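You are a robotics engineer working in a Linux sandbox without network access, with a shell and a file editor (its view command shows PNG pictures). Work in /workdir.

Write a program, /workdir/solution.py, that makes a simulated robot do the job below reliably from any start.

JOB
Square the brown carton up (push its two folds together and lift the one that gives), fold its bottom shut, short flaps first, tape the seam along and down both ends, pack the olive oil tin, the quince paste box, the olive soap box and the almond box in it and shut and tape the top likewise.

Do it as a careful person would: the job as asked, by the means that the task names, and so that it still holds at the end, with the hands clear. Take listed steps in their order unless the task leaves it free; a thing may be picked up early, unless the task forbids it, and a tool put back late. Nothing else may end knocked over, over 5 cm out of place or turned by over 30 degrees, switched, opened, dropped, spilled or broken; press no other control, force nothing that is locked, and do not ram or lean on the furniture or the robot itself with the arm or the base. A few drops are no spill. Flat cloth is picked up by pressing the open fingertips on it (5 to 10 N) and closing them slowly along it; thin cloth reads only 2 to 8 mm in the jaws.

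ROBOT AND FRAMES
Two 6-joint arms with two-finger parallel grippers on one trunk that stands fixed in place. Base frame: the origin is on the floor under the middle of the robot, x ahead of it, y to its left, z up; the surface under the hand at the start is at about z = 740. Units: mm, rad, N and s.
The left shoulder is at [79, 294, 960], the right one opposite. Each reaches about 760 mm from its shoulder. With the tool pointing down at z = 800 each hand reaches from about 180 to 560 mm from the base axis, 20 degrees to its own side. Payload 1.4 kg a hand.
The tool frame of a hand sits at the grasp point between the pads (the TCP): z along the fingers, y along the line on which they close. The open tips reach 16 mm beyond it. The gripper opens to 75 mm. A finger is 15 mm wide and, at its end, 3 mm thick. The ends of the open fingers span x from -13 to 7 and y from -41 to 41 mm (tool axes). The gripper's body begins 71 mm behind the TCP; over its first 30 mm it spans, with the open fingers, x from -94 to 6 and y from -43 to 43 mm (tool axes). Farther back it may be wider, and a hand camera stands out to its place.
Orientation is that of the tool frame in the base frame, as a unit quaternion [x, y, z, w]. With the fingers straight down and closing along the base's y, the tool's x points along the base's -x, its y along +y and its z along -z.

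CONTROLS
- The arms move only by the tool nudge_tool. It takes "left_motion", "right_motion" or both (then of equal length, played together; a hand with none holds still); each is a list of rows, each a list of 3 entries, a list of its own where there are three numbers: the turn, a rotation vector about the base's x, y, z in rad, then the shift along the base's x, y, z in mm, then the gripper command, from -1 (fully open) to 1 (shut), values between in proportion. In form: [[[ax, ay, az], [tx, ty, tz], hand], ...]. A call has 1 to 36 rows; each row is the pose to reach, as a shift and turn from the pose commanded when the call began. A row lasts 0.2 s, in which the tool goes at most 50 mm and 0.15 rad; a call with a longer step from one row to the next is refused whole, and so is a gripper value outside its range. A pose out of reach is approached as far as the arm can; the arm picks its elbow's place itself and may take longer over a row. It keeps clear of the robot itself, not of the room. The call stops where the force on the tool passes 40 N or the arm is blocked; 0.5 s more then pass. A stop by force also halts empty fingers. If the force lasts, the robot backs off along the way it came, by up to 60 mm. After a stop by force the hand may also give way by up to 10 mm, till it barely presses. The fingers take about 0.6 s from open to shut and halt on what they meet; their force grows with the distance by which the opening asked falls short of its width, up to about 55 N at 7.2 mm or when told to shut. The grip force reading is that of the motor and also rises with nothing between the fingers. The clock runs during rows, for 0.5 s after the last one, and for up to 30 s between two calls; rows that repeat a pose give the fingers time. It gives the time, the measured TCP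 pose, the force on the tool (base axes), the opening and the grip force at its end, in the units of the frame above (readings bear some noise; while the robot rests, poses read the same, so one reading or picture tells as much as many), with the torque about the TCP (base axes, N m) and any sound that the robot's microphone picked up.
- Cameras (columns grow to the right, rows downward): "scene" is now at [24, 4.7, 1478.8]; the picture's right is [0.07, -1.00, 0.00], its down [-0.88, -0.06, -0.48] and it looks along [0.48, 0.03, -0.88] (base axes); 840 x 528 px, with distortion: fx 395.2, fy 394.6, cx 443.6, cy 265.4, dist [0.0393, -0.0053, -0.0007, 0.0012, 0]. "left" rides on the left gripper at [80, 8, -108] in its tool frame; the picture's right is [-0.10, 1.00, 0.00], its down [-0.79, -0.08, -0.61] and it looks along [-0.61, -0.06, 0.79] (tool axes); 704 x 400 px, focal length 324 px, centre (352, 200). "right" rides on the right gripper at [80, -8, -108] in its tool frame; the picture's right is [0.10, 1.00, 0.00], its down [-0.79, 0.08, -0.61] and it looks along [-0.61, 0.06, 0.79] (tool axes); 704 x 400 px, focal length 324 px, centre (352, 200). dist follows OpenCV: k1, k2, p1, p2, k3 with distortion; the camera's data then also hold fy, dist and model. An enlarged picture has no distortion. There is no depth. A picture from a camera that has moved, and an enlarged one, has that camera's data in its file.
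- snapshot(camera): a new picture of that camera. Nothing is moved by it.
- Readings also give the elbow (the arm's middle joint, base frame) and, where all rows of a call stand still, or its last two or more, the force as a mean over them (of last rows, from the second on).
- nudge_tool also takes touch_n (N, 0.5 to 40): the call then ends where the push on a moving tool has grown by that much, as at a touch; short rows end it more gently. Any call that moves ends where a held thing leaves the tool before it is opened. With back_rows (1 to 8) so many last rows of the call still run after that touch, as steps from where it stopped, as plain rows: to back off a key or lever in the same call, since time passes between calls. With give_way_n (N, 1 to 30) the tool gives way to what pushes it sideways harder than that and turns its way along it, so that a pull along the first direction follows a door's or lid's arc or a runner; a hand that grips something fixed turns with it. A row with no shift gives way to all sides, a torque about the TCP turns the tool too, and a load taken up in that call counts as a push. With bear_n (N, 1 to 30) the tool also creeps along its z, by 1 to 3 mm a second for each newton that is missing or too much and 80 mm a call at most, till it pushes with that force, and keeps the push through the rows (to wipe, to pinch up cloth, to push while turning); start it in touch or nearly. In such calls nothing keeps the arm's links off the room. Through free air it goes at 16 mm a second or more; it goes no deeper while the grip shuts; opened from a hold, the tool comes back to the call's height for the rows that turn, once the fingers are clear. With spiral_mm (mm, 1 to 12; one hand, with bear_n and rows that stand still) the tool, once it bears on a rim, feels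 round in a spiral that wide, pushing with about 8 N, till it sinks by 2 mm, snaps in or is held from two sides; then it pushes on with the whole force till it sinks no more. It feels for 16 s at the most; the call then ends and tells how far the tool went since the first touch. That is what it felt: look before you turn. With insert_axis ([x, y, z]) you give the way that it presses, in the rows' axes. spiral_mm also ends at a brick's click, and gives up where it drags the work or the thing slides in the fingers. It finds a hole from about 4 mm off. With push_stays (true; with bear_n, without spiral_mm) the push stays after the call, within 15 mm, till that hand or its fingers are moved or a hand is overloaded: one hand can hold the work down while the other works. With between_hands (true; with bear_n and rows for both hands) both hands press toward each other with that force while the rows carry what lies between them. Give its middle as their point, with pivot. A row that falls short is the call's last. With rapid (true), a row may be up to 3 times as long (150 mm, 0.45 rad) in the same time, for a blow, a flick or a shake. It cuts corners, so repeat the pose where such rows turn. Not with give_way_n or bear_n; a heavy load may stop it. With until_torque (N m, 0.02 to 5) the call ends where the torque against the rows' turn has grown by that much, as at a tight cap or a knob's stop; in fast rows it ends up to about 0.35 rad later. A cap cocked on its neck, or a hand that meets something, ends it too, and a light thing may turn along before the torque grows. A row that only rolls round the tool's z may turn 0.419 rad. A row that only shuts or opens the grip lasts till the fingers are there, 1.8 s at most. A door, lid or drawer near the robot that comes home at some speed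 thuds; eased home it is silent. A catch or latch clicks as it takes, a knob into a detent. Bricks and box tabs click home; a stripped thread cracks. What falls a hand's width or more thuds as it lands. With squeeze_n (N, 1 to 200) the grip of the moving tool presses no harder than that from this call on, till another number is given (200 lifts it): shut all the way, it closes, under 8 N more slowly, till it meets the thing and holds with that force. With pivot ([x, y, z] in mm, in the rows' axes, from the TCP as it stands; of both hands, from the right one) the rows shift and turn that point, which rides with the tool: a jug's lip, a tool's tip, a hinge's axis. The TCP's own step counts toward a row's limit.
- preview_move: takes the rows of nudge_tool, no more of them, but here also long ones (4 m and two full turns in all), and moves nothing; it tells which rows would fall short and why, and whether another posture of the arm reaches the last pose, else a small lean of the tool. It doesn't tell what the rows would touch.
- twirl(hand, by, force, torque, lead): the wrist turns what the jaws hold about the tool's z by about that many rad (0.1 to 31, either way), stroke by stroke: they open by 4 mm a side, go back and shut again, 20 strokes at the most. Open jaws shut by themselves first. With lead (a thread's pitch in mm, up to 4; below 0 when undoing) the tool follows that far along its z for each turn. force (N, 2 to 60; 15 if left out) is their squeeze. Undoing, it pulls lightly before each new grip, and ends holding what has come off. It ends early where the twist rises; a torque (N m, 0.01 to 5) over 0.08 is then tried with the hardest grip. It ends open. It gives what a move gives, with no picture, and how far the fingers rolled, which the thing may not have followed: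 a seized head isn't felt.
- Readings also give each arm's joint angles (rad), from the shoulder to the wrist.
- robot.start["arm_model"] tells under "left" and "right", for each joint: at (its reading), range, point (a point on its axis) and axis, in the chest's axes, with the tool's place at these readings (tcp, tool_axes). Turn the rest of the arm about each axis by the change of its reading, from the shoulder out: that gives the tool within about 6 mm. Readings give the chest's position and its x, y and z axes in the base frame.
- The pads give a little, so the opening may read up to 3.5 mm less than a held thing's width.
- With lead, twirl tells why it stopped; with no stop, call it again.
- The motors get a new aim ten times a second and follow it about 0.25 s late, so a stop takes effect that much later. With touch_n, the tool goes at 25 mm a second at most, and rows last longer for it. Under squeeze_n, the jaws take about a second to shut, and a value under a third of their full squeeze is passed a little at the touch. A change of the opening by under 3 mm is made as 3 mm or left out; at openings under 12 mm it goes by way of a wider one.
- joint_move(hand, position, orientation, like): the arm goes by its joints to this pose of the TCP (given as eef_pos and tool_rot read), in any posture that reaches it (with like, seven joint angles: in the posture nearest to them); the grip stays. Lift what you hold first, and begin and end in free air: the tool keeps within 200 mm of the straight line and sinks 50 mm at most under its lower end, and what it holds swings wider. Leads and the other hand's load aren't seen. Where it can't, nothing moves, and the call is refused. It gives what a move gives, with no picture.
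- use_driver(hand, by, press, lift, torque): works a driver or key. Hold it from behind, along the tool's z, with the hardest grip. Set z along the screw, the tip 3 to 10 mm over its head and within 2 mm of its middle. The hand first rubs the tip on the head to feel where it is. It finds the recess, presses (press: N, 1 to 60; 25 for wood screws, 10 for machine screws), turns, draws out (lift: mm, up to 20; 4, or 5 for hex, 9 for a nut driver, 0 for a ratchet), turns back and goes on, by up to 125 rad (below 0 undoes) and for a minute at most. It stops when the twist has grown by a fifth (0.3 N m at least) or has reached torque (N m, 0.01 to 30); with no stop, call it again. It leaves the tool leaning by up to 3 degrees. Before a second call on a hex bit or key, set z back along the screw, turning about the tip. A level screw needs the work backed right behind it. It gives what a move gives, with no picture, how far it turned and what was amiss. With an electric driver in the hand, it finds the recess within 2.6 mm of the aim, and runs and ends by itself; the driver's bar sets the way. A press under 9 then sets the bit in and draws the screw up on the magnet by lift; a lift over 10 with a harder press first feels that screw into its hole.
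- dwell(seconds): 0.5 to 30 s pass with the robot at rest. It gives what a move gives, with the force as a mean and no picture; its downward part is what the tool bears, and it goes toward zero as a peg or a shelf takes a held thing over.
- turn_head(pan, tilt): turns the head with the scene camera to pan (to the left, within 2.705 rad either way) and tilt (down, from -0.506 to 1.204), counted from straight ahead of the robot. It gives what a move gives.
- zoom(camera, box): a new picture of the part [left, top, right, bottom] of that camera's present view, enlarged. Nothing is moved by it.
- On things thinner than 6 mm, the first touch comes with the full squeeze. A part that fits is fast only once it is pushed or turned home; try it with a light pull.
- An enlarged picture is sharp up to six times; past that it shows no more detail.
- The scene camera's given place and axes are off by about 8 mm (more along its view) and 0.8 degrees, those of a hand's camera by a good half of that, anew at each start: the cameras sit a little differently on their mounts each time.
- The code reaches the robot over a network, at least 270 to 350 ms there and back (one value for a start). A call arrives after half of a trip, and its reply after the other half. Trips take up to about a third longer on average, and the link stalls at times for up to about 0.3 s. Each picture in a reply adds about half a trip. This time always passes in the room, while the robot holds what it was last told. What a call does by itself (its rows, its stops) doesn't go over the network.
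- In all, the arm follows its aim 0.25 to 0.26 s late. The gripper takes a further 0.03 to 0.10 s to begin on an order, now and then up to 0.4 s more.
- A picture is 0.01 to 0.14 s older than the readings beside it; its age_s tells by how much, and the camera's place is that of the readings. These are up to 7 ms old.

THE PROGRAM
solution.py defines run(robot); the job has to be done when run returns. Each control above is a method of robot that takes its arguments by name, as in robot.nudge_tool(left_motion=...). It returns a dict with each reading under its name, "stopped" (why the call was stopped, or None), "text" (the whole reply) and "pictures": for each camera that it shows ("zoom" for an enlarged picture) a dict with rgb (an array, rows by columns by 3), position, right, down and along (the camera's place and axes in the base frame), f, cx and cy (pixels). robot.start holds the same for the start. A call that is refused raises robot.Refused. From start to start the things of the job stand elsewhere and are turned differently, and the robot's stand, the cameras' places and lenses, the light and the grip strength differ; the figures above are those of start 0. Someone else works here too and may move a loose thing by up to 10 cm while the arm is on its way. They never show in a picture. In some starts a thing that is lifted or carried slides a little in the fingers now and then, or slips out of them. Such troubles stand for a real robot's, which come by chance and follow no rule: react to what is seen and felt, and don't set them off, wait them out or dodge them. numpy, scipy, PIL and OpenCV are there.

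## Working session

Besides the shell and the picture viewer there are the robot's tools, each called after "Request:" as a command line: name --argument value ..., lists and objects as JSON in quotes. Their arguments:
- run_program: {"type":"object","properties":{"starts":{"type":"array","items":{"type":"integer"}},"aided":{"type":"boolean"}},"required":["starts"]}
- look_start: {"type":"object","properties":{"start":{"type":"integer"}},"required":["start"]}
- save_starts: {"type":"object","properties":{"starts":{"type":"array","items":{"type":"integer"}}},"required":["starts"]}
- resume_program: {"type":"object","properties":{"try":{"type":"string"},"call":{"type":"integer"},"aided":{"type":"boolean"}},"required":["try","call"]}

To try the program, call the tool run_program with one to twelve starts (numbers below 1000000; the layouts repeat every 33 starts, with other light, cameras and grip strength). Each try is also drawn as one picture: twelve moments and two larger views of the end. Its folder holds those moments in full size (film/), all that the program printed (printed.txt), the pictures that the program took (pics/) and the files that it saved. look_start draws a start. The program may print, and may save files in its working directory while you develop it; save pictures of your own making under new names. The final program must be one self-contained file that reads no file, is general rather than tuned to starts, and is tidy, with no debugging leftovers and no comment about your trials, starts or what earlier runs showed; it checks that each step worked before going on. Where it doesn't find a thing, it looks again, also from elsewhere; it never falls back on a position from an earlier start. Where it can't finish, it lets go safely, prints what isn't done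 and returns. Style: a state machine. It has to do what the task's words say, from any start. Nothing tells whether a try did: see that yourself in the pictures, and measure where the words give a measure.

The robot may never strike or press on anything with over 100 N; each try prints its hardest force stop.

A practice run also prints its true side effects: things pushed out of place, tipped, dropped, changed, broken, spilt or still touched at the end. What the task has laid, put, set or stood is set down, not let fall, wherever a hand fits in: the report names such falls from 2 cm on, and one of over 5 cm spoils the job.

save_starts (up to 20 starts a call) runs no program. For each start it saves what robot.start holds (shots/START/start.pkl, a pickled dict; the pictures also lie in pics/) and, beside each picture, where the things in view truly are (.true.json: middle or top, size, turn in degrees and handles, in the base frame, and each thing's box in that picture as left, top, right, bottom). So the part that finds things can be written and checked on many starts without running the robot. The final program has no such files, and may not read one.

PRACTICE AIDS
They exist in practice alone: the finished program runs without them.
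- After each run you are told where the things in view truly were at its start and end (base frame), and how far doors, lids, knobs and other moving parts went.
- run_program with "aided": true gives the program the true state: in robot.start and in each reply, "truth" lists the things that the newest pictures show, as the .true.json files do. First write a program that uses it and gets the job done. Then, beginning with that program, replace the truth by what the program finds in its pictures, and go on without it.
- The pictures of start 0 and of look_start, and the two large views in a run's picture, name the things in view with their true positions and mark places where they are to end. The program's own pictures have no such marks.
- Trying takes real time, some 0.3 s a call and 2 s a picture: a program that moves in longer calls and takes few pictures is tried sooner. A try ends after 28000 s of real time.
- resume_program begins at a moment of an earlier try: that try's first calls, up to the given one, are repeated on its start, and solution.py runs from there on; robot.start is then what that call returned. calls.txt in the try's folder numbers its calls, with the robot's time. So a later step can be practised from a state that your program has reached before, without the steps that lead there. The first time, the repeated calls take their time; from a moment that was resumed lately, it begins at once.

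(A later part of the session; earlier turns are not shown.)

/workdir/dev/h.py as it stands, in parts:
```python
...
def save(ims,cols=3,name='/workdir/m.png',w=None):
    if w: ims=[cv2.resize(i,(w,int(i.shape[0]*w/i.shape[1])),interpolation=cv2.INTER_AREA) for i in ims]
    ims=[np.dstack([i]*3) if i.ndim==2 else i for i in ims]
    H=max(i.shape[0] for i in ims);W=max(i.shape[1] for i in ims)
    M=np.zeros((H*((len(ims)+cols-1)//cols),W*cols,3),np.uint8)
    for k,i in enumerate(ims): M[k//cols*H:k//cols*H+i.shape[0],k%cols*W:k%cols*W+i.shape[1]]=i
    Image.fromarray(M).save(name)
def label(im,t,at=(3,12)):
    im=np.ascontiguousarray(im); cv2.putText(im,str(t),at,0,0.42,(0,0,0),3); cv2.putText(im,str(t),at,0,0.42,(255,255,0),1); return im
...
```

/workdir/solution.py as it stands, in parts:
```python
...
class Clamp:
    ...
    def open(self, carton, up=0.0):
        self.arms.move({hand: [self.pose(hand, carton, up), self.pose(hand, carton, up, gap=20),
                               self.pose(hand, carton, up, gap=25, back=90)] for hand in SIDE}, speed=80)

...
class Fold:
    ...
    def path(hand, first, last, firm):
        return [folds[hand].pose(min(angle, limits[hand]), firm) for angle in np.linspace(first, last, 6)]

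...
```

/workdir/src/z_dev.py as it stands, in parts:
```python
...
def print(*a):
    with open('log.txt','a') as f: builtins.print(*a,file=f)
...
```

Request:
run_program --starts '[102,103,104,105,106,107,108,110,111,112,113,114]' --aided false

```text
start 102: the program ran to its end; ended at 373 s after 237 calls; force stops 0; side effects: none; picture: runs/169_start102/film.png
truly, at the start (base frame, mm): brown carton middle [448.0, -93.0, 742.0], turned -65.0 degrees; olive oil tin middle [487.0, 156.0, 759.0], turned 33.0 degrees; brown carton inside top [408.0, -112.0, 818.0], turned -65.0 degrees; quince paste box middle [422.0, 323.0, 756.0], turned -180.0 degrees; olive soap box middle [668.0, 104.0, 755.0], turned -172.0 degrees; almond box middle [673.0, 267.0, 759.0], turned -62.0 degrees; brown carton left bottom flap middle [356.0, -97.0, 748.0], turned to 0.0 degrees (shut 90.0, open 0.0); brown carton front bottom flap middle [368.0, -131.0, 742.0], turned to 0.0 degrees (shut 90.0, open 0.0); brown carton left wall middle [433.0, -61.0, 748.0], turned to 2.0 degrees (shut 90.0, open 0.0); brown carton back bottom flap middle [431.0, -267.0, 751.0], turned to 0.0 degrees (shut 90.0, open 0.0); brown carton left top flap middle [511.0, -26.0, 748.0], turned to 0.0 degrees (shut 90.0, open 0.0); brown carton front top flap middle [529.0, -56.0, 742.0], turned to 0.0 degrees (shut 90.0, open 0.0); brown carton back wall middle [511.0, -229.0, 751.0], turned to 178.0 degrees (shut 90.0, open 0.0); brown carton back top flap middle [592.0, -192.0, 751.0], turned to 0.0 degrees (shut 90.0, open 0.0)
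truly, at the end (base frame, mm): brown carton middle [448.0, -93.0, 742.0], turned -65.0 degrees; olive oil tin middle [549.0, 377.0, 759.0], turned -3.0 degrees; brown carton inside top [408.0, -112.0, 818.0], turned -65.0 degrees; quince paste box middle [422.0, 323.0, 756.0], turned -180.0 degrees; olive soap box middle [561.0, 285.0, 755.0], turned -156.0 degrees; almond box middle [673.0, 267.0, 759.0], turned -62.0 degrees; green tape gun middle [501.0, -491.0, 769.0], turned 9.0 degrees; brown carton back bottom flap middle [431.0, -267.0, 751.0], turned to 0.0 degrees (shut 90.0, open 0.0)
truly, parts that move: brown carton left bottom flap turns from 90 (shut) to 0 (open) degrees: 0 at the start, 0 to 0 on the way, 0 at the end; brown carton front bottom flap turns from 90 (shut) to 0 (open) degrees: 0 at the start, 0 to 0 on the way, 0 at the end; brown carton left wall turns from 90 (shut) to 0 (open) degrees: 2 at the start, 2 to 2 on the way, 2 at the end; brown carton back bottom flap turns from 90 (shut) to 0 (open) degrees: 0 at the start, 0 to 0 on the way, 0 at the end; brown carton left top flap turns from 90 (shut) to 0 (open) degrees: 0 at the start, 0 to 0 on the way, 0 at the end; brown carton front top flap turns from 90 (shut) to 0 (open) degrees: 0 at the start, 0 to 0 on the way, 0 at the end; brown carton back wall turns from 90 (shut) to 0 (open) degrees: 178 at the start, 178 to 178 on the way, 178 at the end; brown carton back top flap turns from 90 (shut) to 0 (open) degrees: 0 at the start, 0 to 0 on the way, 0 at the end
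clear: the olive oil tin is not to be seen
clear: the olive oil tin is not to be seen
clear: the olive oil tin is not to be seen
clear: the olive oil tin is not to be seen
clear: the olive oil tin is not to be seen
clear: the olive oil tin is not to be seen
clear: the olive oil tin is not to be seen
clear: the olive oil tin is not to be seen
clear: the olive oil tin is not to be seen
clear: the olive oil tin is not to be seen
clear: the olive oil tin is not to be seen
clear: the olive oil tin is not to be seen
clear: the olive oil tin is not to be seen
clear: the olive oil tin is not to be seen
clear: the olive oil tin is not to be seen
clear: the olive oil tin is not to be seen
clear: the olive oil tin is not to be seen
clear: the olive oil tin is not to be seen
Stopped in the state "clear". Not done: shutting and taping the bottom, shutting and taping the top, packing the olive oil tin, packing the quince paste box, packing the olive soap box, packing the almond box.

start 103: the program ran to its end; ended at 1240 s after 525 calls; force stops 0; side effects: none; picture: runs/169_start103/film.png
truly, at the start (base frame, mm): brown carton middle [379.0, -308.0, 742.0], turned -71.0 degrees; olive oil tin middle [398.0, -88.0, 759.0], turned 80.0 degrees; brown carton inside top [337.0, -322.0, 818.0], turned -71.0 degrees; quince paste box middle [445.0, 65.0, 756.0], turned -12.0 degrees; olive soap box middle [560.0, 125.0, 755.0], turned -59.0 degrees; almond box middle [325.0, 64.0, 759.0], turned -83.0 degrees; brown carton left wall middle [368.0, -274.0, 748.0], turned to 2.0 degrees (shut 90.0, open 0.0); brown carton front bottom flap middle [295.0, -336.0, 742.0], turned to 0.0 degrees (shut 90.0, open 0.0); brown carton left bottom flap middle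 [287.0, -301.0, 748.0], turned to 0.0 degrees (shut 90.0, open 0.0); brown carton back wall middle [427.0, -450.0, 751.0], turned to 178.0 degrees (shut 90.0, open 0.0); brown carton back bottom flap middle [343.0, -478.0, 751.0], turned to 0.0 degrees (shut 90.0, open 0.0); brown carton front top flap middle [463.0, -279.0, 742.0], turned to 0.0 degrees (shut 90.0, open 0.0); brown carton left top flap middle [448.0, -247.0, 748.0], turned to 0.0 degrees (shut 90.0, open 0.0); brown carton back top flap middle [511.0, -421.0, 751.0], turned to 0.0 degrees (shut 90.0, open 0.0); spindle block middle [400.0, 688.0, 755.0], turned -90.0 degrees; leaflet middle [748.0, -312.0, 873.0], turned -103.0 degrees
truly, at the end (base frame, mm): brown carton middle [501.0, -9.0, 792.0], turned -40.0 degrees; olive oil tin middle [447.0, -112.0, 765.0], turned 141.0 degrees; brown carton inside top [452.0, -68.0, 748.0], turned -40.0 degrees; quince paste box middle [494.0, -53.0, 762.0], turned -40.0 degrees; olive soap box middle [445.0, -116.0, 799.0], turned -38.0 degrees; almond box middle [494.0, -51.0, 797.0], turned -40.0 degrees; spindle block middle [400.0, 688.0, 755.0], turned -90.0 degrees; steel press disc middle [560.0, 696.0, 806.0], turned 0.0 degrees; woven press mat middle [560.0, 748.0, 806.0], turned 0.0 degrees; green tape gun middle [550.0, -711.0, 769.0], turned 20.0 degrees; woven press mat middle [560.0, 800.0, 806.0], turned 0.0 degrees
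truly, parts that move: brown carton left wall turns from 90 (shut) to 0 (open) degrees: 2 at the start, 2 to 135 on the way, 87.4 at the end; brown carton front bottom flap turns from 90 (shut) to 0 (open) degrees: 0 at the start, 0 to 90.4 on the way, 90 at the end; brown carton left bottom flap turns from 90 (shut) to 0 (open) degrees: 0 at the start, -1.1 to 162.9 on the way, 91.4 at the end; brown carton back wall turns from 90 (shut) to 0 (open) degrees: 178 at the start, 45 to 178 on the way, 92.6 at the end; brown carton back bottom flap turns from 90 (shut) to 0 (open) degrees: 0 at the start, 0 to 90.4 on the way, 90 at the end; brown carton front top flap turns from 90 (shut) to 0 (open) degrees: 0 at the start, -0.3 to 90.3 on the way, 90.3 at the end; brown carton left top flap turns from 90 (shut) to 0 (open) degrees: 0 at the start, 0 to 162.8 on the way, 95.2 at the end; brown carton back top flap turns from 90 (shut) to 0 (open) degrees: 0 at the start, -1 to 90.3 on the way, 90.3 at the end
Done.

start 104: the program ran to its end; ended at 1125 s after 467 calls; force stops 0; side effects: none; picture: runs/169_start104/film.png
truly, at the start (base frame, mm): brown carton middle [515.0, -195.0, 742.0], turned -118.0 degrees; olive oil tin middle [428.0, 35.0, 759.0], turned 79.0 degrees; brown carton inside top [476.0, -174.0, 818.0], turned -118.0 degrees; quince paste box middle [406.0, 204.0, 756.0], turned 26.0 degrees; olive soap box middle [597.0, 14.0, 755.0], turned 13.0 degrees; almond box middle [547.0, 192.0, 759.0], turned 179.0 degrees; brown carton back bottom flap middle [365.0, -285.0, 751.0], turned to 0.0 degrees (shut 90.0, open 0.0); brown carton front bottom flap middle [437.0, -153.0, 742.0], turned to 0.0 degrees (shut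 90.0, open 0.0); brown carton left bottom flap middle [457.0, -124.0, 748.0], turned to 0.0 degrees (shut 90.0, open 0.0); brown carton back wall middle [444.0, -327.0, 751.0], turned to 178.0 degrees (shut 90.0, open 0.0); brown carton left wall middle [532.0, -164.0, 748.0], turned to 2.0 degrees (shut 90.0, open 0.0); brown carton back top flap middle [522.0, -369.0, 751.0], turned to 0.0 degrees (shut 90.0, open 0.0); brown carton front top flap middle [593.0, -237.0, 742.0], turned to 0.0 degrees (shut 90.0, open 0.0); brown carton left top flap middle [606.0, -205.0, 748.0], turned to 0.0 degrees (shut 90.0, open 0.0)
truly, at the end (base frame, mm): brown carton middle [504.0, -15.0, 792.0], turned -40.0 degrees; olive oil tin middle [442.0, -119.0, 766.0], turned 144.0 degrees; brown carton inside top [455.0, -73.0, 748.0], turned -40.0 degrees; quince paste box middle [492.0, -58.0, 762.0], turned -39.0 degrees; olive soap box middle [444.0, -115.0, 800.0], turned -37.0 degrees; almond box middle [494.0, -58.0, 797.0], turned 141.0 degrees; green tape gun middle [482.0, -610.0, 769.0], turned 21.0 degrees; spindle block middle [450.0, 788.0, 755.0], turned -90.0 degrees
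truly, parts that move: brown carton back bottom flap turns from 90 (shut) to 0 (open) degrees: 0 at the start, -1.1 to 90.4 on the way, 90 at the end; brown carton front bottom flap turns from 90 (shut) to 0 (open) degrees: 0 at the start, -1 to 90.5 on the way, 90 at the end; brown carton left bottom flap turns from 90 (shut) to 0 (open) degrees: 0 at the start, -0.4 to 161.6 on the way, 89.7 at the end; brown carton back wall turns from 90 (shut) to 0 (open) degrees: 178 at the start, 45 to 178 on the way, 92.6 at the end; brown carton left wall turns from 90 (shut) to 0 (open) degrees: 2 at the start, 2 to 135 on the way, 87.4 at the end; brown carton back top flap turns from 90 (shut) to 0 (open) degrees: 0 at the start, 0 to 90.3 on the way, 90.3 at the end; brown carton front top flap turns from 90 (shut) to 0 (open) degrees: 0 at the start, -3 to 90.3 on the way, 90.3 at the end; brown carton left top flap turns from 90 (shut) to 0 (open) degrees: 0 at the start, 0 to 161.8 on the way, 94.9 at the end
Done.

start 105: the program ran to its end; ended at 203 s after 145 calls; force stops 0; side effects: none; picture: runs/169_start105/film.png
truly, at the start (base frame, mm): olive oil tin middle [333.0, 13.0, 759.0], turned -133.0 degrees; brown carton inside top [417.0, -219.0, 818.0], turned -94.0 degrees; quince paste box middle [383.0, 190.0, 756.0], turned -134.0 degrees; olive soap box middle [544.0, 19.0, 755.0], turned 77.0 degrees; almond box middle [563.0, 131.0, 759.0], turned 15.0 degrees; brown carton left bottom flap middle [379.0, -181.0, 748.0], turned to 0.0 degrees (shut 90.0, open 0.0); brown carton front bottom flap middle [373.0, -216.0, 742.0], turned to 0.0 degrees (shut 90.0, open 0.0); brown carton left wall middle [463.0, -187.0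, 748.0], turned to 2.0 degrees (shut 90.0, open 0.0); brown carton back bottom flap middle [363.0, -366.0, 751.0], turned to 0.0 degrees (shut 90.0, open 0.0); brown carton back wall middle [452.0, -371.0, 751.0], turned to 178.0 degrees (shut 90.0, open 0.0); brown carton left top flap middle [548.0, -192.0, 748.0], turned to 0.0 degrees (shut 90.0, open 0.0); brown carton front top flap middle [550.0, -227.0, 742.0], turned to 0.0 degrees (shut 90.0, open 0.0); brown carton back top flap middle [541.0, -377.0, 751.0], turned to 0.0 degrees (shut 90.0, open 0.0); spindle block middle [350.0, 788.0, 755.0], turned -90.0 degrees; leaflet middle [749.0, -239.0, 873.0], turned -74.0 degrees
truly, at the end (base frame, mm): brown carton middle [461.0, -222.0, 742.0], turned -94.0 degrees; olive oil tin middle [333.0, 13.0, 759.0], turned -133.0 degrees; brown carton inside top [417.0, -219.0, 818.0], turned -94.0 degrees; quince paste box middle [383.0, 190.0, 756.0], turned -134.0 degrees; olive soap box middle [544.0, 19.0, 755.0], turned 77.0 degrees; almond box middle [563.0, 131.0, 759.0], turned 15.0 degrees; green tape gun middle [432.0, -629.0, 769.0], turned 12.0 degrees; brown carton back bottom flap middle [363.0, -366.0, 751.0], turned to 0.0 degrees (shut 90.0, open 0.0); brown carton back wall middle [452.0, -371.0, 751.0], turned to 178.0 degrees (shut 90.0, open 0.0); spindle block middle [350.0, 788.0, 755.0], turned -90.0 degrees; steel press disc middle [510.0, 796.0, 806.0], turned 0.0 degrees; brown carton back top flap middle [541.0, -377.0, 751.0], turned to 0.0 degrees (shut 90.0, open 0.0); woven press mat middle [510.0, 848.0, 806.0], turned 0.0 degrees; brown carton front bottom flap middle [373.0, -216.0, 742.0], turned to 0.0 degrees (shut 90.0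, open 0.0)
truly, parts that move: brown carton left bottom flap turns from 90 (shut) to 0 (open) degrees: 0 at the start, 0 to 0 on the way, 0 at the end; brown carton front bottom flap turns from 90 (shut) to 0 (open) degrees: 0 at the start, 0 to 0 on the way, 0 at the end; brown carton left wall turns from 90 (shut) to 0 (open) degrees: 2 at the start, 2 to 2 on the way, 2 at the end; brown carton back bottom flap turns from 90 (shut) to 0 (open) degrees: 0 at the start, 0 to 0 on the way, 0 at the end; brown carton back wall turns from 90 (shut) to 0 (open) degrees: 178 at the start, 178 to 178 on the way, 178 at the end; brown carton left top flap turns from 90 (shut) to 0 (open) degrees: 0 at the start, 0 to 0 on the way, 0 at the end; brown carton front top flap turns from 90 (shut) to 0 (open) degrees: 0 at the start, 0 to 0 on the way, 0 at the end; brown carton back top flap turns from 90 (shut) to 0 (open) degrees: 0 at the start, 0 to 0 on the way, 0 at the end
survey: the olive soap box is not to be seen
survey: the olive soap box is not to be seen
survey: the olive soap box is not to be seen
survey: the olive soap box is not to be seen
survey: the olive soap box is not to be seen
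survey: the olive soap box is not to be seen
Stopped in the state "survey". Not done: shutting and taping the bottom, shutting and taping the top, packing the olive oil tin, packing the quince paste box, packing the olive soap box, packing the almond box.

start 106: the program ran to its end; ended at 1126 s after 457 calls; force stops 0; side effects: none; picture: runs/169_start106/film.png
truly, at the start (base frame, mm): brown carton middle [504.0, -216.0, 742.0], turned -82.0 degrees; olive oil tin middle [524.0, 6.0, 759.0], turned -154.0 degrees; brown carton inside top [460.0, -222.0, 818.0], turned -82.0 degrees; quince paste box middle [373.0, -42.0, 756.0], turned 93.0 degrees; olive soap box middle [651.0, 128.0, 755.0], turned -102.0 degrees; almond box middle [461.0, 166.0, 759.0], turned -160.0 degrees; brown carton left bottom flap middle [415.0, -193.0, 748.0], turned to 0.0 degrees (shut 90.0, open 0.0); brown carton front bottom flap middle [416.0, -228.0, 742.0], turned to 0.0 degrees (shut 90.0, open 0.0); brown carton back bottom flap middle [436.0, -376.0, 751.0], turned to 0.0 degrees (shut 90.0, open 0.0); brown carton left wall middle [499.0, -181.0, 748.0], turned to 2.0 degrees (shut 90.0, open 0.0); brown carton back wall middle [524.0, -365.0, 751.0], turned to 178.0 degrees (shut 90.0, open 0.0); brown carton left top flap middle [583.0, -170.0, 748.0], turned to 0.0 degrees (shut 90.0, open 0.0); brown carton front top flap middle [592.0, -204.0, 742.0], turned to 0.0 degrees (shut 90.0, open 0.0); brown carton back top flap middle [612.0, -353.0, 751.0], turned to 0.0 degrees (shut 90.0, open 0.0); spindle block middle [450.0, 738.0, 755.0], turned -90.0 degrees
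truly, at the end (base frame, mm): brown carton middle [505.0, -1.0, 792.0], turned -37.0 degrees; olive oil tin middle [452.0, -105.0, 765.0], turned 145.0 degrees; brown carton inside top [458.0, -62.0, 748.0], turned -37.0 degrees; quince paste box middle [500.0, -46.0, 762.0], turned 143.0 degrees; almond box middle [502.0, -44.0, 797.0], turned 144.0 degrees; spindle block middle [450.0, 738.0, 755.0], turned -90.0 degrees; green tape gun middle [559.0, -596.0, 769.0], turned 24.0 degrees; steel press disc middle [610.0, 746.0, 806.0], turned 0.0 degrees
truly, parts that move: brown carton left bottom flap turns from 90 (shut) to 0 (open) degrees: 0 at the start, -0.4 to 161.9 on the way, 90.9 at the end; brown carton front bottom flap turns from 90 (shut) to 0 (open) degrees: 0 at the start, 0 to 90.4 on the way, 90 at the end; brown carton back bottom flap turns from 90 (shut) to 0 (open) degrees: 0 at the start, -0.7 to 90.4 on the way, 90 at the end; brown carton left wall turns from 90 (shut) to 0 (open) degrees: 2 at the start, 2 to 135 on the way, 87.4 at the end; brown carton back wall turns from 90 (shut) to 0 (open) degrees: 178 at the start, 45 to 178 on the way, 92.6 at the end; brown carton left top flap turns from 90 (shut) to 0 (open) degrees: 0 at the start, -1.3 to 161.6 on the way, 94.3 at the end; brown carton front top flap turns from 90 (shut) to 0 (open) degrees: 0 at the start, -0.8 to 90.4 on the way, 90.3 at the end; brown carton back top flap turns from 90 (shut) to 0 (open) degrees: 0 at the start, -1.4 to 90.3 on the way, 90.3 at the end
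Done.

start 107: the program ran to its end; ended at 1310 s after 537 calls; force stops 0; side effects: none; picture: runs/169_start107/film.png
truly, at the start (base frame, mm): brown carton middle [430.0, -135.0, 742.0], turned -96.0 degrees; olive oil tin middle [454.0, 86.0, 759.0], turned -135.0 degrees; brown carton inside top [385.0, -130.0, 818.0], turned -96.0 degrees; quince paste box middle [375.0, 231.0, 756.0], turned 56.0 degrees; olive soap box middle [620.0, 61.0, 755.0], turned -32.0 degrees; almond box middle [635.0, 278.0, 759.0], turned 171.0 degrees; brown carton left bottom flap middle [349.0, -91.0, 748.0], turned to 0.0 degrees (shut 90.0, open 0.0); brown carton front bottom flap middle [341.0, -126.0, 742.0], turned to 0.0 degrees (shut 90.0, open 0.0); brown carton left wall middle [433.0, -100.0, 748.0], turned to 2.0 degrees (shut 90.0, open 0.0); brown carton back bottom flap middle [327.0, -275.0, 751.0], turned to 0.0 degrees (shut 90.0, open 0.0); brown carton back wall middle [415.0, -284.0, 751.0], turned to 178.0 degrees (shut 90.0, open 0.0); brown carton left top flap middle [518.0, -108.0, 748.0], turned to 0.0 degrees (shut 90.0, open 0.0); brown carton front top flap middle [518.0, -143.0, 742.0], turned to 0.0 degrees (shut 90.0, open 0.0); brown carton back top flap middle [503.0, -292.0, 751.0], turned to 0.0 degrees (shut 90.0, open 0.0)
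truly, at the end (base frame, mm): brown carton middle [504.0, -6.0, 792.0], turned -38.0 degrees; olive oil tin middle [453.0, -114.0, 765.0], turned 142.0 degrees; brown carton inside top [457.0, -66.0, 748.0], turned -38.0 degrees; quince paste box middle [500.0, -50.0, 762.0], turned -36.0 degrees; olive soap box middle [452.0, -109.0, 799.0], turned -36.0 degrees; almond box middle [498.0, -48.0, 797.0], turned 141.0 degrees; green tape gun middle [578.0, -474.0, 769.0], turned 11.0 degrees; spindle block middle [450.0, 838.0, 755.0], turned -90.0 degrees
truly, parts that move: brown carton left bottom flap turns from 90 (shut) to 0 (open) degrees: 0 at the start, -1.9 to 163.8 on the way, 92.2 at the end; brown carton front bottom flap turns from 90 (shut) to 0 (open) degrees: 0 at the start, -2.5 to 90.4 on the way, 90 at the end; brown carton left wall turns from 90 (shut) to 0 (open) degrees: 2 at the start, 2 to 135 on the way, 87.4 at the end; brown carton back bottom flap turns from 90 (shut) to 0 (open) degrees: 0 at the start, -2.5 to 90.4 on the way, 90 at the end; brown carton back wall turns from 90 (shut) to 0 (open) degrees: 178 at the start, 45 to 178 on the way, 92.6 at the end; brown carton left top flap turns from 90 (shut) to 0 (open) degrees: 0 at the start, 0 to 163.7 on the way, 95.7 at the end; brown carton front top flap turns from 90 (shut) to 0 (open) degrees: 0 at the start, -2 to 90.3 on the way, 90.3 at the end; brown carton back top flap turns from 90 (shut) to 0 (open) degrees: 0 at the start, -0.8 to 90.3 on the way, 90.3 at the end
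turn_over: the carton is not between the hands
turn_over: the carton is not between the hands
Done.

start 108: the program ran to its end; ended at 1116 s after 457 calls; force stops 1, the hardest at 40 N; side effects: none; picture: runs/169_start108/film.png
truly, at the start (base frame, mm): olive oil tin middle [346.0, -20.0, 759.0], turned -109.0 degrees; brown carton inside top [414.0, -221.0, 818.0], turned -105.0 degrees; quince paste box middle [399.0, 157.0, 756.0], turned -49.0 degrees; olive soap box middle [507.0, -50.0, 755.0], turned -118.0 degrees; almond box middle [582.0, 115.0, 759.0], turned 121.0 degrees; brown carton front bottom flap middle [371.0, -209.0, 742.0], turned to 0.0 degrees (shut 90.0, open 0.0); brown carton back bottom flap middle [333.0, -354.0, 751.0], turned to 0.0 degrees (shut 90.0, open 0.0); brown carton left bottom flap middle [383.0, -176.0, 748.0], turned to 0.0 degrees (shut 90.0, open 0.0); brown carton back wall middle [419.0, -377.0, 751.0], turned to 178.0 degrees (shut 90.0, open 0.0); brown carton left wall middle [466.0, -198.0, 748.0], turned to 2.0 degrees (shut 90.0, open 0.0); brown carton front top flap middle [543.0, -254.0, 742.0], turned to 0.0 degrees (shut 90.0, open 0.0); brown carton back top flap middle [505.0, -399.0, 751.0], turned to 0.0 degrees (shut 90.0, open 0.0); brown carton left top flap middle [548.0, -219.0, 748.0], turned to 0.0 degrees (shut 90.0, open 0.0); spindle block middle [400.0, 738.0, 755.0], turned -90.0 degrees; steel press disc middle [560.0, 746.0, 806.0], turned 0.0 degrees; woven press mat middle [560.0, 798.0, 806.0], turned 0.0 degrees
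truly, at the end (base frame, mm): brown carton middle [509.0, -9.0, 792.0], turned -39.0 degrees; quince paste box middle [500.0, -52.0, 762.0], turned -39.0 degrees; olive soap box middle [452.0, -113.0, 800.0], turned -36.0 degrees; almond box middle [498.0, -50.0, 797.0], turned 143.0 degrees; green tape gun middle [483.0, -626.0, 769.0], turned 15.0 degrees; spindle block middle [400.0, 738.0, 755.0], turned -90.0 degrees; steel press disc middle [560.0, 746.0, 806.0], turned 0.0 degrees; woven press mat middle [560.0, 798.0, 806.0], turned 0.0 degrees
truly, parts that move: brown carton front bottom flap turns from 90 (shut) to 0 (open) degrees: 0 at the start, -1.7 to 90.4 on the way, 90 at the end; brown carton back bottom flap turns from 90 (shut) to 0 (open) degrees: 0 at the start, -2 to 90.4 on the way, 90 at the end; brown carton left bottom flap turns from 90 (shut) to 0 (open) degrees: 0 at the start, -1.5 to 160.7 on the way, 89.7 at the end; brown carton back wall turns from 90 (shut) to 0 (open) degrees: 178 at the start, 45 to 178 on the way, 92.6 at the end; brown carton left wall turns from 90 (shut) to 0 (open) degrees: 2 at the start, 2 to 135 on the way, 87.4 at the end; brown carton front top flap turns from 90 (shut) to 0 (open) degrees: 0 at the start, -0.5 to 90.3 on the way, 90.3 at the end; brown carton back top flap turns from 90 (shut) to 0 (open) degrees: 0 at the start, -0.8 to 90.3 on the way, 90.3 at the end; brown carton left top flap turns from 90 (shut) to 0 (open) degrees: 0 at the start, -1.8 to 160.3 on the way, 93.5 at the end
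take_gun: stopped in row 1 (right hand): the force on the tool passed its limit at 40 N (the readings are from after the stop); the commanded pose is now the measured one
Done.

start 110: the program ran to its end; ended at 1078 s after 449 calls; force stops 0; side effects: none; picture: runs/169_start110/film.png
truly, at the start (base frame, mm): brown carton middle [512.0, -103.0, 742.0], turned -64.0 degrees; olive oil tin middle [465.0, 112.0, 759.0], turned 16.0 degrees; brown carton inside top [472.0, -122.0, 818.0], turned -64.0 degrees; quince paste box middle [529.0, 317.0, 756.0], turned -58.0 degrees; olive soap box middle [742.0, 58.0, 755.0], turned -122.0 degrees; almond box middle [602.0, 164.0, 759.0], turned 173.0 degrees; brown carton left bottom flap middle [421.0, -108.0, 748.0], turned to 0.0 degrees (shut 90.0, open 0.0); brown carton front bottom flap middle [432.0, -142.0, 742.0], turned to 0.0 degrees (shut 90.0, open 0.0); brown carton left wall middle [497.0, -71.0, 748.0], turned to 2.0 degrees (shut 90.0, open 0.0); brown carton back bottom flap middle [498.0, -276.0, 751.0], turned to 0.0 degrees (shut 90.0, open 0.0); brown carton left top flap middle [574.0, -34.0, 748.0], turned to 0.0 degrees (shut 90.0, open 0.0); brown carton front top flap middle [592.0, -64.0, 742.0], turned to 0.0 degrees (shut 90.0, open 0.0); brown carton back wall middle [578.0, -238.0, 751.0], turned to 178.0 degrees (shut 90.0, open 0.0); brown carton back top flap middle [658.0, -199.0, 751.0], turned to 0.0 degrees (shut 90.0, open 0.0)
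truly, at the end (base frame, mm): brown carton middle [501.0, -20.0, 792.0], turned -41.0 degrees; olive oil tin middle [449.0, -131.0, 766.0], turned -39.0 degrees; brown carton inside top [450.0, -78.0, 748.0], turned -41.0 degrees; quince paste box middle [493.0, -68.0, 762.0], turned -41.0 degrees; olive soap box middle [445.0, -125.0, 799.0], turned 141.0 degrees; almond box middle [495.0, -64.0, 797.0], turned 139.0 degrees
truly, parts that move: brown carton left bottom flap turns from 90 (shut) to 0 (open) degrees: 0 at the start, -0.6 to 161.5 on the way, 90.7 at the end; brown carton front bottom flap turns from 90 (shut) to 0 (open) degrees: 0 at the start, -1.1 to 90.4 on the way, 90 at the end; brown carton left wall turns from 90 (shut) to 0 (open) degrees: 2 at the start, 2 to 135 on the way, 87.5 at the end; brown carton back bottom flap turns from 90 (shut) to 0 (open) degrees: 0 at the start, -1.6 to 90.4 on the way, 90 at the end; brown carton left top flap turns from 90 (shut) to 0 (open) degrees: 0 at the start, -1.2 to 160.1 on the way, 93.2 at the end; brown carton front top flap turns from 90 (shut) to 0 (open) degrees: 0 at the start, -1.9 to 90.4 on the way, 90.3 at the end; brown carton back wall turns from 90 (shut) to 0 (open) degrees: 178 at the start, 45 to 178 on the way, 92.6 at the end; brown carton back top flap turns from 90 (shut) to 0 (open) degrees: 0 at the start, -1.2 to 90.3 on the way, 90.3 at the end
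Done.

start 111: the program ran to its end; ended at 1238 s after 513 calls; force stops 0; side effects: none; picture: runs/169_start111/film.png
truly, at the start (base frame, mm): brown carton middle [500.0, -275.0, 742.0], turned -90.0 degrees; olive oil tin middle [365.0, -101.0, 759.0], turned -162.0 degrees; brown carton inside top [455.0, -275.0, 818.0], turned -90.0 degrees; quince paste box middle [520.0, 137.0, 756.0], turned -130.0 degrees; olive soap box middle [679.0, -47.0, 755.0], turned -175.0 degrees; almond box middle [658.0, 96.0, 759.0], turned 144.0 degrees; brown carton left bottom flap middle [415.0, -240.0, 748.0], turned to 0.0 degrees (shut 90.0, open 0.0); brown carton front bottom flap middle [411.0, -275.0, 742.0], turned to 0.0 degrees (shut 90.0, open 0.0); brown carton left wall middle [500.0, -240.0, 748.0], turned to 2.0 degrees (shut 90.0, open 0.0); brown carton back bottom flap middle [411.0, -425.0, 751.0], turned to 0.0 degrees (shut 90.0, open 0.0); brown carton left top flap middle [585.0, -240.0, 748.0], turned to 0.0 degrees (shut 90.0, open 0.0); brown carton back wall middle [500.0, -425.0, 751.0], turned to 178.0 degrees (shut 90.0, open 0.0); brown carton front top flap middle [589.0, -275.0, 742.0], turned to 0.0 degrees (shut 90.0, open 0.0); spindle block middle [450.0, 688.0, 755.0], turned -90.0 degrees; brown carton back top flap middle [589.0, -425.0, 751.0], turned to 0.0 degrees (shut 90.0, open 0.0)
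truly, at the end (base frame, mm): brown carton middle [505.0, -17.0, 792.0], turned -40.0 degrees; brown carton inside top [456.0, -76.0, 748.0], turned -40.0 degrees; quince paste box middle [494.0, -64.0, 762.0], turned 142.0 degrees; olive soap box middle [444.0, -118.0, 800.0], turned 143.0 degrees; spindle block middle [450.0, 688.0, 755.0], turned -90.0 degrees; green tape gun middle [540.0, -667.0, 769.0], turned 14.0 degrees; steel press disc middle [610.0, 696.0, 806.0], turned 0.0 degrees; woven press mat middle [610.0, 748.0, 806.0], turned 0.0 degrees
truly, parts that move: brown carton left bottom flap turns from 90 (shut) to 0 (open) degrees: 0 at the start, -0.3 to 160.8 on the way, 89.7 at the end; brown carton front bottom flap turns from 90 (shut) to 0 (open) degrees: 0 at the start, -2.1 to 90.4 on the way, 90 at the end; brown carton left wall turns from 90 (shut) to 0 (open) degrees: 2 at the start, 2 to 135 on the way, 87.4 at the end; brown carton back bottom flap turns from 90 (shut) to 0 (open) degrees: 0 at the start, -2.2 to 90.3 on the way, 90 at the end; brown carton left top flap turns from 90 (shut) to 0 (open) degrees: 0 at the start, -0.2 to 161.1 on the way, 94.3 at the end; brown carton back wall turns from 90 (shut) to 0 (open) degrees: 178 at the start, 45 to 178 on the way, 92.6 at the end; brown carton front top flap turns from 90 (shut) to 0 (open) degrees: 0 at the start, -1.5 to 90.3 on the way, 90.3 at the end; brown carton back top flap turns from 90 (shut) to 0 (open) degrees: 0 at the start, -0.8 to 90.4 on the way, 90.3 at the end
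tape: stopped in row 7 (right hand): the held thing left the tool; the commanded pose is now the measured one
Done.

start 112: the program ran to its end; ended at 1265 s after 507 calls; force stops 0; side effects: none; picture: runs/169_start112/film.png
truly, at the start (base frame, mm): brown carton middle [457.0, -290.0, 742.0], turned -10.0 degrees; olive oil tin middle [421.0, -42.0, 759.0], turned -13.0 degrees; brown carton inside top [450.0, -334.0, 818.0], turned -10.0 degrees; quince paste box middle [428.0, 132.0, 756.0], turned -56.0 degrees; olive soap box middle [635.0, 111.0, 755.0], turned 115.0 degrees; almond box middle [619.0, -86.0, 759.0], turned -66.0 degrees; brown carton left wall middle [423.0, -284.0, 748.0], turned to 2.0 degrees (shut 90.0, open 0.0); brown carton left top flap middle [437.0, -200.0, 748.0], turned to 0.0 degrees (shut 90.0, open 0.0); brown carton left bottom flap middle [408.0, -367.0, 748.0], turned to 0.0 degrees (shut 90.0, open 0.0); brown carton front top flap middle [473.0, -202.0, 742.0], turned to 0.0 degrees (shut 90.0, open 0.0); brown carton front bottom flap middle [442.0, -377.0, 742.0], turned to 0.0 degrees (shut 90.0, open 0.0); spindle block middle [450.0, 688.0, 755.0], turned -90.0 degrees; brown carton back wall middle [605.0, -315.0, 751.0], turned to 178.0 degrees (shut 90.0, open 0.0); brown carton back top flap middle [620.0, -228.0, 751.0], turned to 0.0 degrees (shut 90.0, open 0.0); brown carton back bottom flap middle [590.0, -403.0, 751.0], turned to 0.0 degrees (shut 90.0, open 0.0); brown carton right top flap middle [654.0, -238.0, 744.0], turned to -0.0 degrees (shut 90.0, open 0.0)
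truly, at the end (base frame, mm): brown carton middle [497.0, 6.0, 792.0], turned -37.0 degrees; olive oil tin middle [434.0, -99.0, 766.0], turned -35.0 degrees; quince paste box middle [486.0, -37.0, 762.0], turned -37.0 degrees; almond box middle [500.0, -37.0, 798.0], turned -38.0 degrees; spindle block middle [450.0, 688.0, 755.0], turned -90.0 degrees; steel press disc middle [610.0, 696.0, 806.0], turned 0.0 degrees; green tape gun middle [582.0, -687.0, 769.0], turned 16.0 degrees; woven press mat middle [610.0, 748.0, 806.0], turned 0.0 degrees
truly, parts that move: brown carton left wall turns from 90 (shut) to 0 (open) degrees: 2 at the start, 2 to 135 on the way, 87.4 at the end; brown carton left top flap turns from 90 (shut) to 0 (open) degrees: 0 at the start, -3.7 to 163.9 on the way, 95.7 at the end; brown carton left bottom flap turns from 90 (shut) to 0 (open) degrees: 0 at the start, -0.2 to 164 on the way, 89.7 at the end; brown carton front top flap turns from 90 (shut) to 0 (open) degrees: 0 at the start, -0.8 to 90.3 on the way, 90.3 at the end; brown carton front bottom flap turns from 90 (shut) to 0 (open) degrees: 0 at the start, -3.2 to 90.5 on the way, 90 at the end; brown carton back wall turns from 90 (shut) to 0 (open) degrees: 178 at the start, 45 to 178 on the way, 92.6 at the end; brown carton back top flap turns from 90 (shut) to 0 (open) degrees: 0 at the start, -6.3 to 90.3 on the way, 90.3 at the end; brown carton back bottom flap turns from 90 (shut) to 0 (open) degrees: 0 at the start, -2.9 to 90.4 on the way, 90 at the end
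Done.

start 113: the program ran to its end; ended at 1103 s after 463 calls; force stops 0; side effects: none; picture: runs/169_start113/film.png
truly, at the start (base frame, mm): brown carton middle [400.0, -75.0, 742.0], turned -90.0 degrees; olive oil tin middle [264.0, 101.0, 759.0], turned 86.0 degrees; brown carton inside top [355.0, -75.0, 818.0], turned -90.0 degrees; quince paste box middle [455.0, 331.0, 756.0], turned -35.0 degrees; olive soap box middle [545.0, 126.0, 755.0], turned 119.0 degrees; almond box middle [352.0, 225.0, 759.0], turned -99.0 degrees; brown carton left bottom flap middle [315.0, -40.0, 748.0], turned to 0.0 degrees (shut 90.0, open 0.0); brown carton front bottom flap middle [311.0, -75.0, 742.0], turned to 0.0 degrees (shut 90.0, open 0.0); brown carton left wall middle [400.0, -40.0, 748.0], turned to 2.0 degrees (shut 90.0, open 0.0); brown carton back bottom flap middle [311.0, -225.0, 751.0], turned to 0.0 degrees (shut 90.0, open 0.0); brown carton back wall middle [400.0, -225.0, 751.0], turned to 178.0 degrees (shut 90.0, open 0.0); brown carton left top flap middle [485.0, -40.0, 748.0], turned to 0.0 degrees (shut 90.0, open 0.0); brown carton front top flap middle [489.0, -75.0, 742.0], turned to 0.0 degrees (shut 90.0, open 0.0); brown carton back top flap middle [489.0, -225.0, 751.0], turned to 0.0 degrees (shut 90.0, open 0.0); green tape gun middle [424.0, -486.0, 769.0], turned 10.0 degrees
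truly, at the end (base frame, mm): brown carton middle [502.0, 3.0, 792.0], turned -37.0 degrees; brown carton inside top [456.0, -59.0, 748.0], turned -37.0 degrees; quince paste box middle [499.0, -41.0, 762.0], turned -36.0 degrees; olive soap box middle [457.0, -107.0, 800.0], turned 145.0 degrees; almond box middle [500.0, -42.0, 797.0], turned -36.0 degrees; green tape gun middle [432.0, -482.0, 769.0], turned 22.0 degrees
truly, parts that move: brown carton left bottom flap turns from 90 (shut) to 0 (open) degrees: 0 at the start, -0.3 to 163.6 on the way, 89.7 at the end; brown carton front bottom flap turns from 90 (shut) to 0 (open) degrees: 0 at the start, 0 to 90.4 on the way, 90 at the end; brown carton left wall turns from 90 (shut) to 0 (open) degrees: 2 at the start, 2 to 135 on the way, 87.4 at the end; brown carton back bottom flap turns from 90 (shut) to 0 (open) degrees: 0 at the start, -0.7 to 90.4 on the way, 90 at the end; brown carton back wall turns from 90 (shut) to 0 (open) degrees: 178 at the start, 45 to 178 on the way, 92.6 at the end; brown carton left top flap turns from 90 (shut) to 0 (open) degrees: 0 at the start, -0.6 to 164.1 on the way, 95.9 at the end; brown carton front top flap turns from 90 (shut) to 0 (open) degrees: 0 at the start, -2.2 to 90.3 on the way, 90.3 at the end; brown carton back top flap turns from 90 (shut) to 0 (open) degrees: 0 at the start, -1.5 to 90.3 on the way, 90.2 at the end
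Done.

start 114: the program ran to its end; ended at 1170 s after 467 calls; force stops 0; side effects: none; picture: runs/169_start114/film.png
truly, at the start (base frame, mm): brown carton middle [499.0, -145.0, 742.0], turned -78.0 degrees; olive oil tin middle [472.0, 95.0, 759.0], turned -105.0 degrees; brown carton inside top [456.0, -154.0, 818.0], turned -78.0 degrees; quince paste box middle [337.0, 92.0, 756.0], turned -58.0 degrees; olive soap box middle [465.0, 252.0, 755.0], turned 21.0 degrees; almond box middle [669.0, 17.0, 759.0], turned 164.0 degrees; brown carton left bottom flap middle [409.0, -128.0, 748.0], turned to 0.0 degrees (shut 90.0, open 0.0); brown carton front bottom flap middle [412.0, -163.0, 742.0], turned to 0.0 degrees (shut 90.0, open 0.0); brown carton back bottom flap middle [443.0, -310.0, 751.0], turned to 0.0 degrees (shut 90.0, open 0.0); brown carton left wall middle [492.0, -110.0, 748.0], turned to 2.0 degrees (shut 90.0, open 0.0); brown carton back wall middle [530.0, -291.0, 751.0], turned to 178.0 degrees (shut 90.0, open 0.0); brown carton left top flap middle [575.0, -93.0, 748.0], turned to 0.0 degrees (shut 90.0, open 0.0); brown carton front top flap middle [586.0, -126.0, 742.0], turned to 0.0 degrees (shut 90.0, open 0.0); brown carton back top flap middle [617.0, -273.0, 751.0], turned to 0.0 degrees (shut 90.0, open 0.0)
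truly, at the end (base frame, mm): brown carton middle [499.0, -1.0, 792.0], turned -39.0 degrees; olive oil tin middle [443.0, -104.0, 766.0], turned -36.0 degrees; quince paste box middle [497.0, -43.0, 762.0], turned -38.0 degrees; olive soap box middle [448.0, -112.0, 800.0], turned -37.0 degrees; almond box middle [490.0, -42.0, 797.0], turned 142.0 degrees; green tape gun middle [537.0, -521.0, 769.0], turned 31.0 degrees
truly, parts that move: brown carton left bottom flap turns from 90 (shut) to 0 (open) degrees: 0 at the start, -0.8 to 162.8 on the way, 89.7 at the end; brown carton front bottom flap turns from 90 (shut) to 0 (open) degrees: 0 at the start, -0.8 to 90.4 on the way, 90 at the end; brown carton back bottom flap turns from 90 (shut) to 0 (open) degrees: 0 at the start, -1.4 to 90.4 on the way, 90 at the end; brown carton left wall turns from 90 (shut) to 0 (open) degrees: 2 at the start, 2 to 135 on the way, 87.4 at the end; brown carton back wall turns from 90 (shut) to 0 (open) degrees: 178 at the start, 45 to 178 on the way, 92.6 at the end; brown carton left top flap turns from 90 (shut) to 0 (open) degrees: 0 at the start, -0.9 to 162 on the way, 94.4 at the end; brown carton front top flap turns from 90 (shut) to 0 (open) degrees: 0 at the start, -1 to 90.4 on the way, 90.3 at the end; brown carton back top flap turns from 90 (shut) to 0 (open) degrees: 0 at the start, -2.5 to 90.3 on the way, 90.3 at the end
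Done.
```

```bash
cd /workdir; for d in runs/169*; do echo "== $d"; cut -c1-170 $d/printed.txt; done
```

```text
== runs/169_start102
clear: the olive oil tin is not to be seen
clear: the olive oil tin is not to be seen
clear: the olive oil tin is not to be seen
clear: the olive oil tin is not to be seen
clear: the olive oil tin is not to be seen
clear: the olive oil tin is not to be seen
clear: the olive oil tin is not to be seen
clear: the olive oil tin is not to be seen
clear: the olive oil tin is not to be seen
clear: the olive oil tin is not to be seen
clear: the olive oil tin is not to be seen
clear: the olive oil tin is not to be seen
clear: the olive oil tin is not to be seen
clear: the olive oil tin is not to be seen
clear: the olive oil tin is not to be seen
clear: the olive oil tin is not to be seen
clear: the olive oil tin is not to be seen
clear: the olive oil tin is not to be seen
Stopped in the state "clear". Not done: shutting and taping the bottom, shutting and taping the top, packing the olive oil tin, packing the quince paste box, packing the 
== runs/169_start103
Done.
== runs/169_start104
Done.
== runs/169_start105
survey: the olive soap box is not to be seen
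survey: the olive soap box is not to be seen
survey: the olive soap box is not to be seen
survey: the olive soap box is not to be seen
survey: the olive soap box is not to be seen
survey: the olive soap box is not to be seen
Stopped in the state "survey". Not done: shutting and taping the bottom, shutting and taping the top, packing the olive oil tin, packing the quince paste box, packing the
== runs/169_start106
Done.
== runs/169_start107
turn_over: the carton is not between the hands
turn_over: the carton is not between the hands
Done.
== runs/169_start108
take_gun: stopped in row 1 (right hand): the force on the tool passed its limit at 40 N (the readings are from after the stop); the commanded pose is now the measured one
Done.
== runs/169_start110
Done.
== runs/169_start111
tape: stopped in row 7 (right hand): the held thing left the tool; the commanded pose is now the measured one
Done.
== runs/169_start112
Done.
== runs/169_start113
Done.
== runs/169_start114
Done.
```

```bash
cd /workdir; cmp solution.py /tmp/sol_169.py && echo same; ls runs/169_start102/pics | head -40 | tr '\n' ' '; echo; ls runs/169_start105/pics | head -30 | tr '\n' ' '; ls runs/169_start103/film; python3 - <<'E'
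import sys; sys.path.insert(0,'/workdir/dev')
from h import *
ims=[]
for d in sorted(glob.glob('/workdir/runs/169*')):
    if d[-3:] in('102','105'): continue
    F=sorted(glob.glob(d+'/pics/*.png'),key=lambda f:int(os.path.basename(f).split('_')[0]))
    im=np.array(Image.open(d+'/film.png').convert('RGB')); print(d,im.shape)
    ims.append(label(im[int(im.shape[0]*0.6):].copy(),d[-3:]))
save(ims,2,w=950)
E
```

```text
same
000_left.json 000_left.png 000_right.json 000_right.png 000_scene.json 000_scene.png 004_scene.json 004_scene.png 006_scene.json 006_scene.png 008_scene.json 008_scene.png 010_scene.json 010_scene.png 012_scene.json 012_scene.png 013_scene.json 013_scene.png 014_scene.json 014_scene.png 015_scene.json 015_scene.png 016_scene.json 016_scene.png 017_zoom.json 017_zoom.png 020_zoom.json 020_zoom.png 030_scene.json 030_scene.png 031_zoom.json 031_zoom.png 034_zoom.json 034_zoom.png 047_scene.json 047_scene.png 048_zoom.json 048_zoom.png 049_scene.json 049_scene.png 
000_left.json 000_left.png 000_right.json 000_right.png 000_scene.json 000_scene.png 004_scene.json 004_scene.png 006_scene.json 006_scene.png 008_scene.json 008_scene.png 010_scene.json 010_scene.png 012_scene.json 012_scene.png 013_scene.json 013_scene.png 014_scene.json 014_scene.png 015_scene.json 015_scene.png 016_scene.json 016_scene.png 018_scene.json 018_scene.png 020_scene.json 020_scene.png 026_scene.json 026_scene.png 00_0s.png
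01_34s.png
02_101s.png
03_184s.png
04_351s.png
05_471s.png
06_593s.png
07_762s.png
08_906s.png
09_1010s.png
10_1126s.png
11_1240s.png
/workdir/runs/169_start103 (1000, 1280, 3)
/workdir/runs/169_start104 (1000, 1280, 3)
/workdir/runs/169_start106 (1000, 1280, 3)
/workdir/runs/169_start107 (1000, 1280, 3)
/workdir/runs/169_start108 (1000, 1280, 3)
/workdir/runs/169_start110 (1000, 1280, 3)
/workdir/runs/169_start111 (1000, 1280, 3)
/workdir/runs/169_start112 (1000, 1280, 3)
/workdir/runs/169_start113 (1000, 1280, 3)
/workdir/runs/169_start114 (1000, 1280, 3)
```

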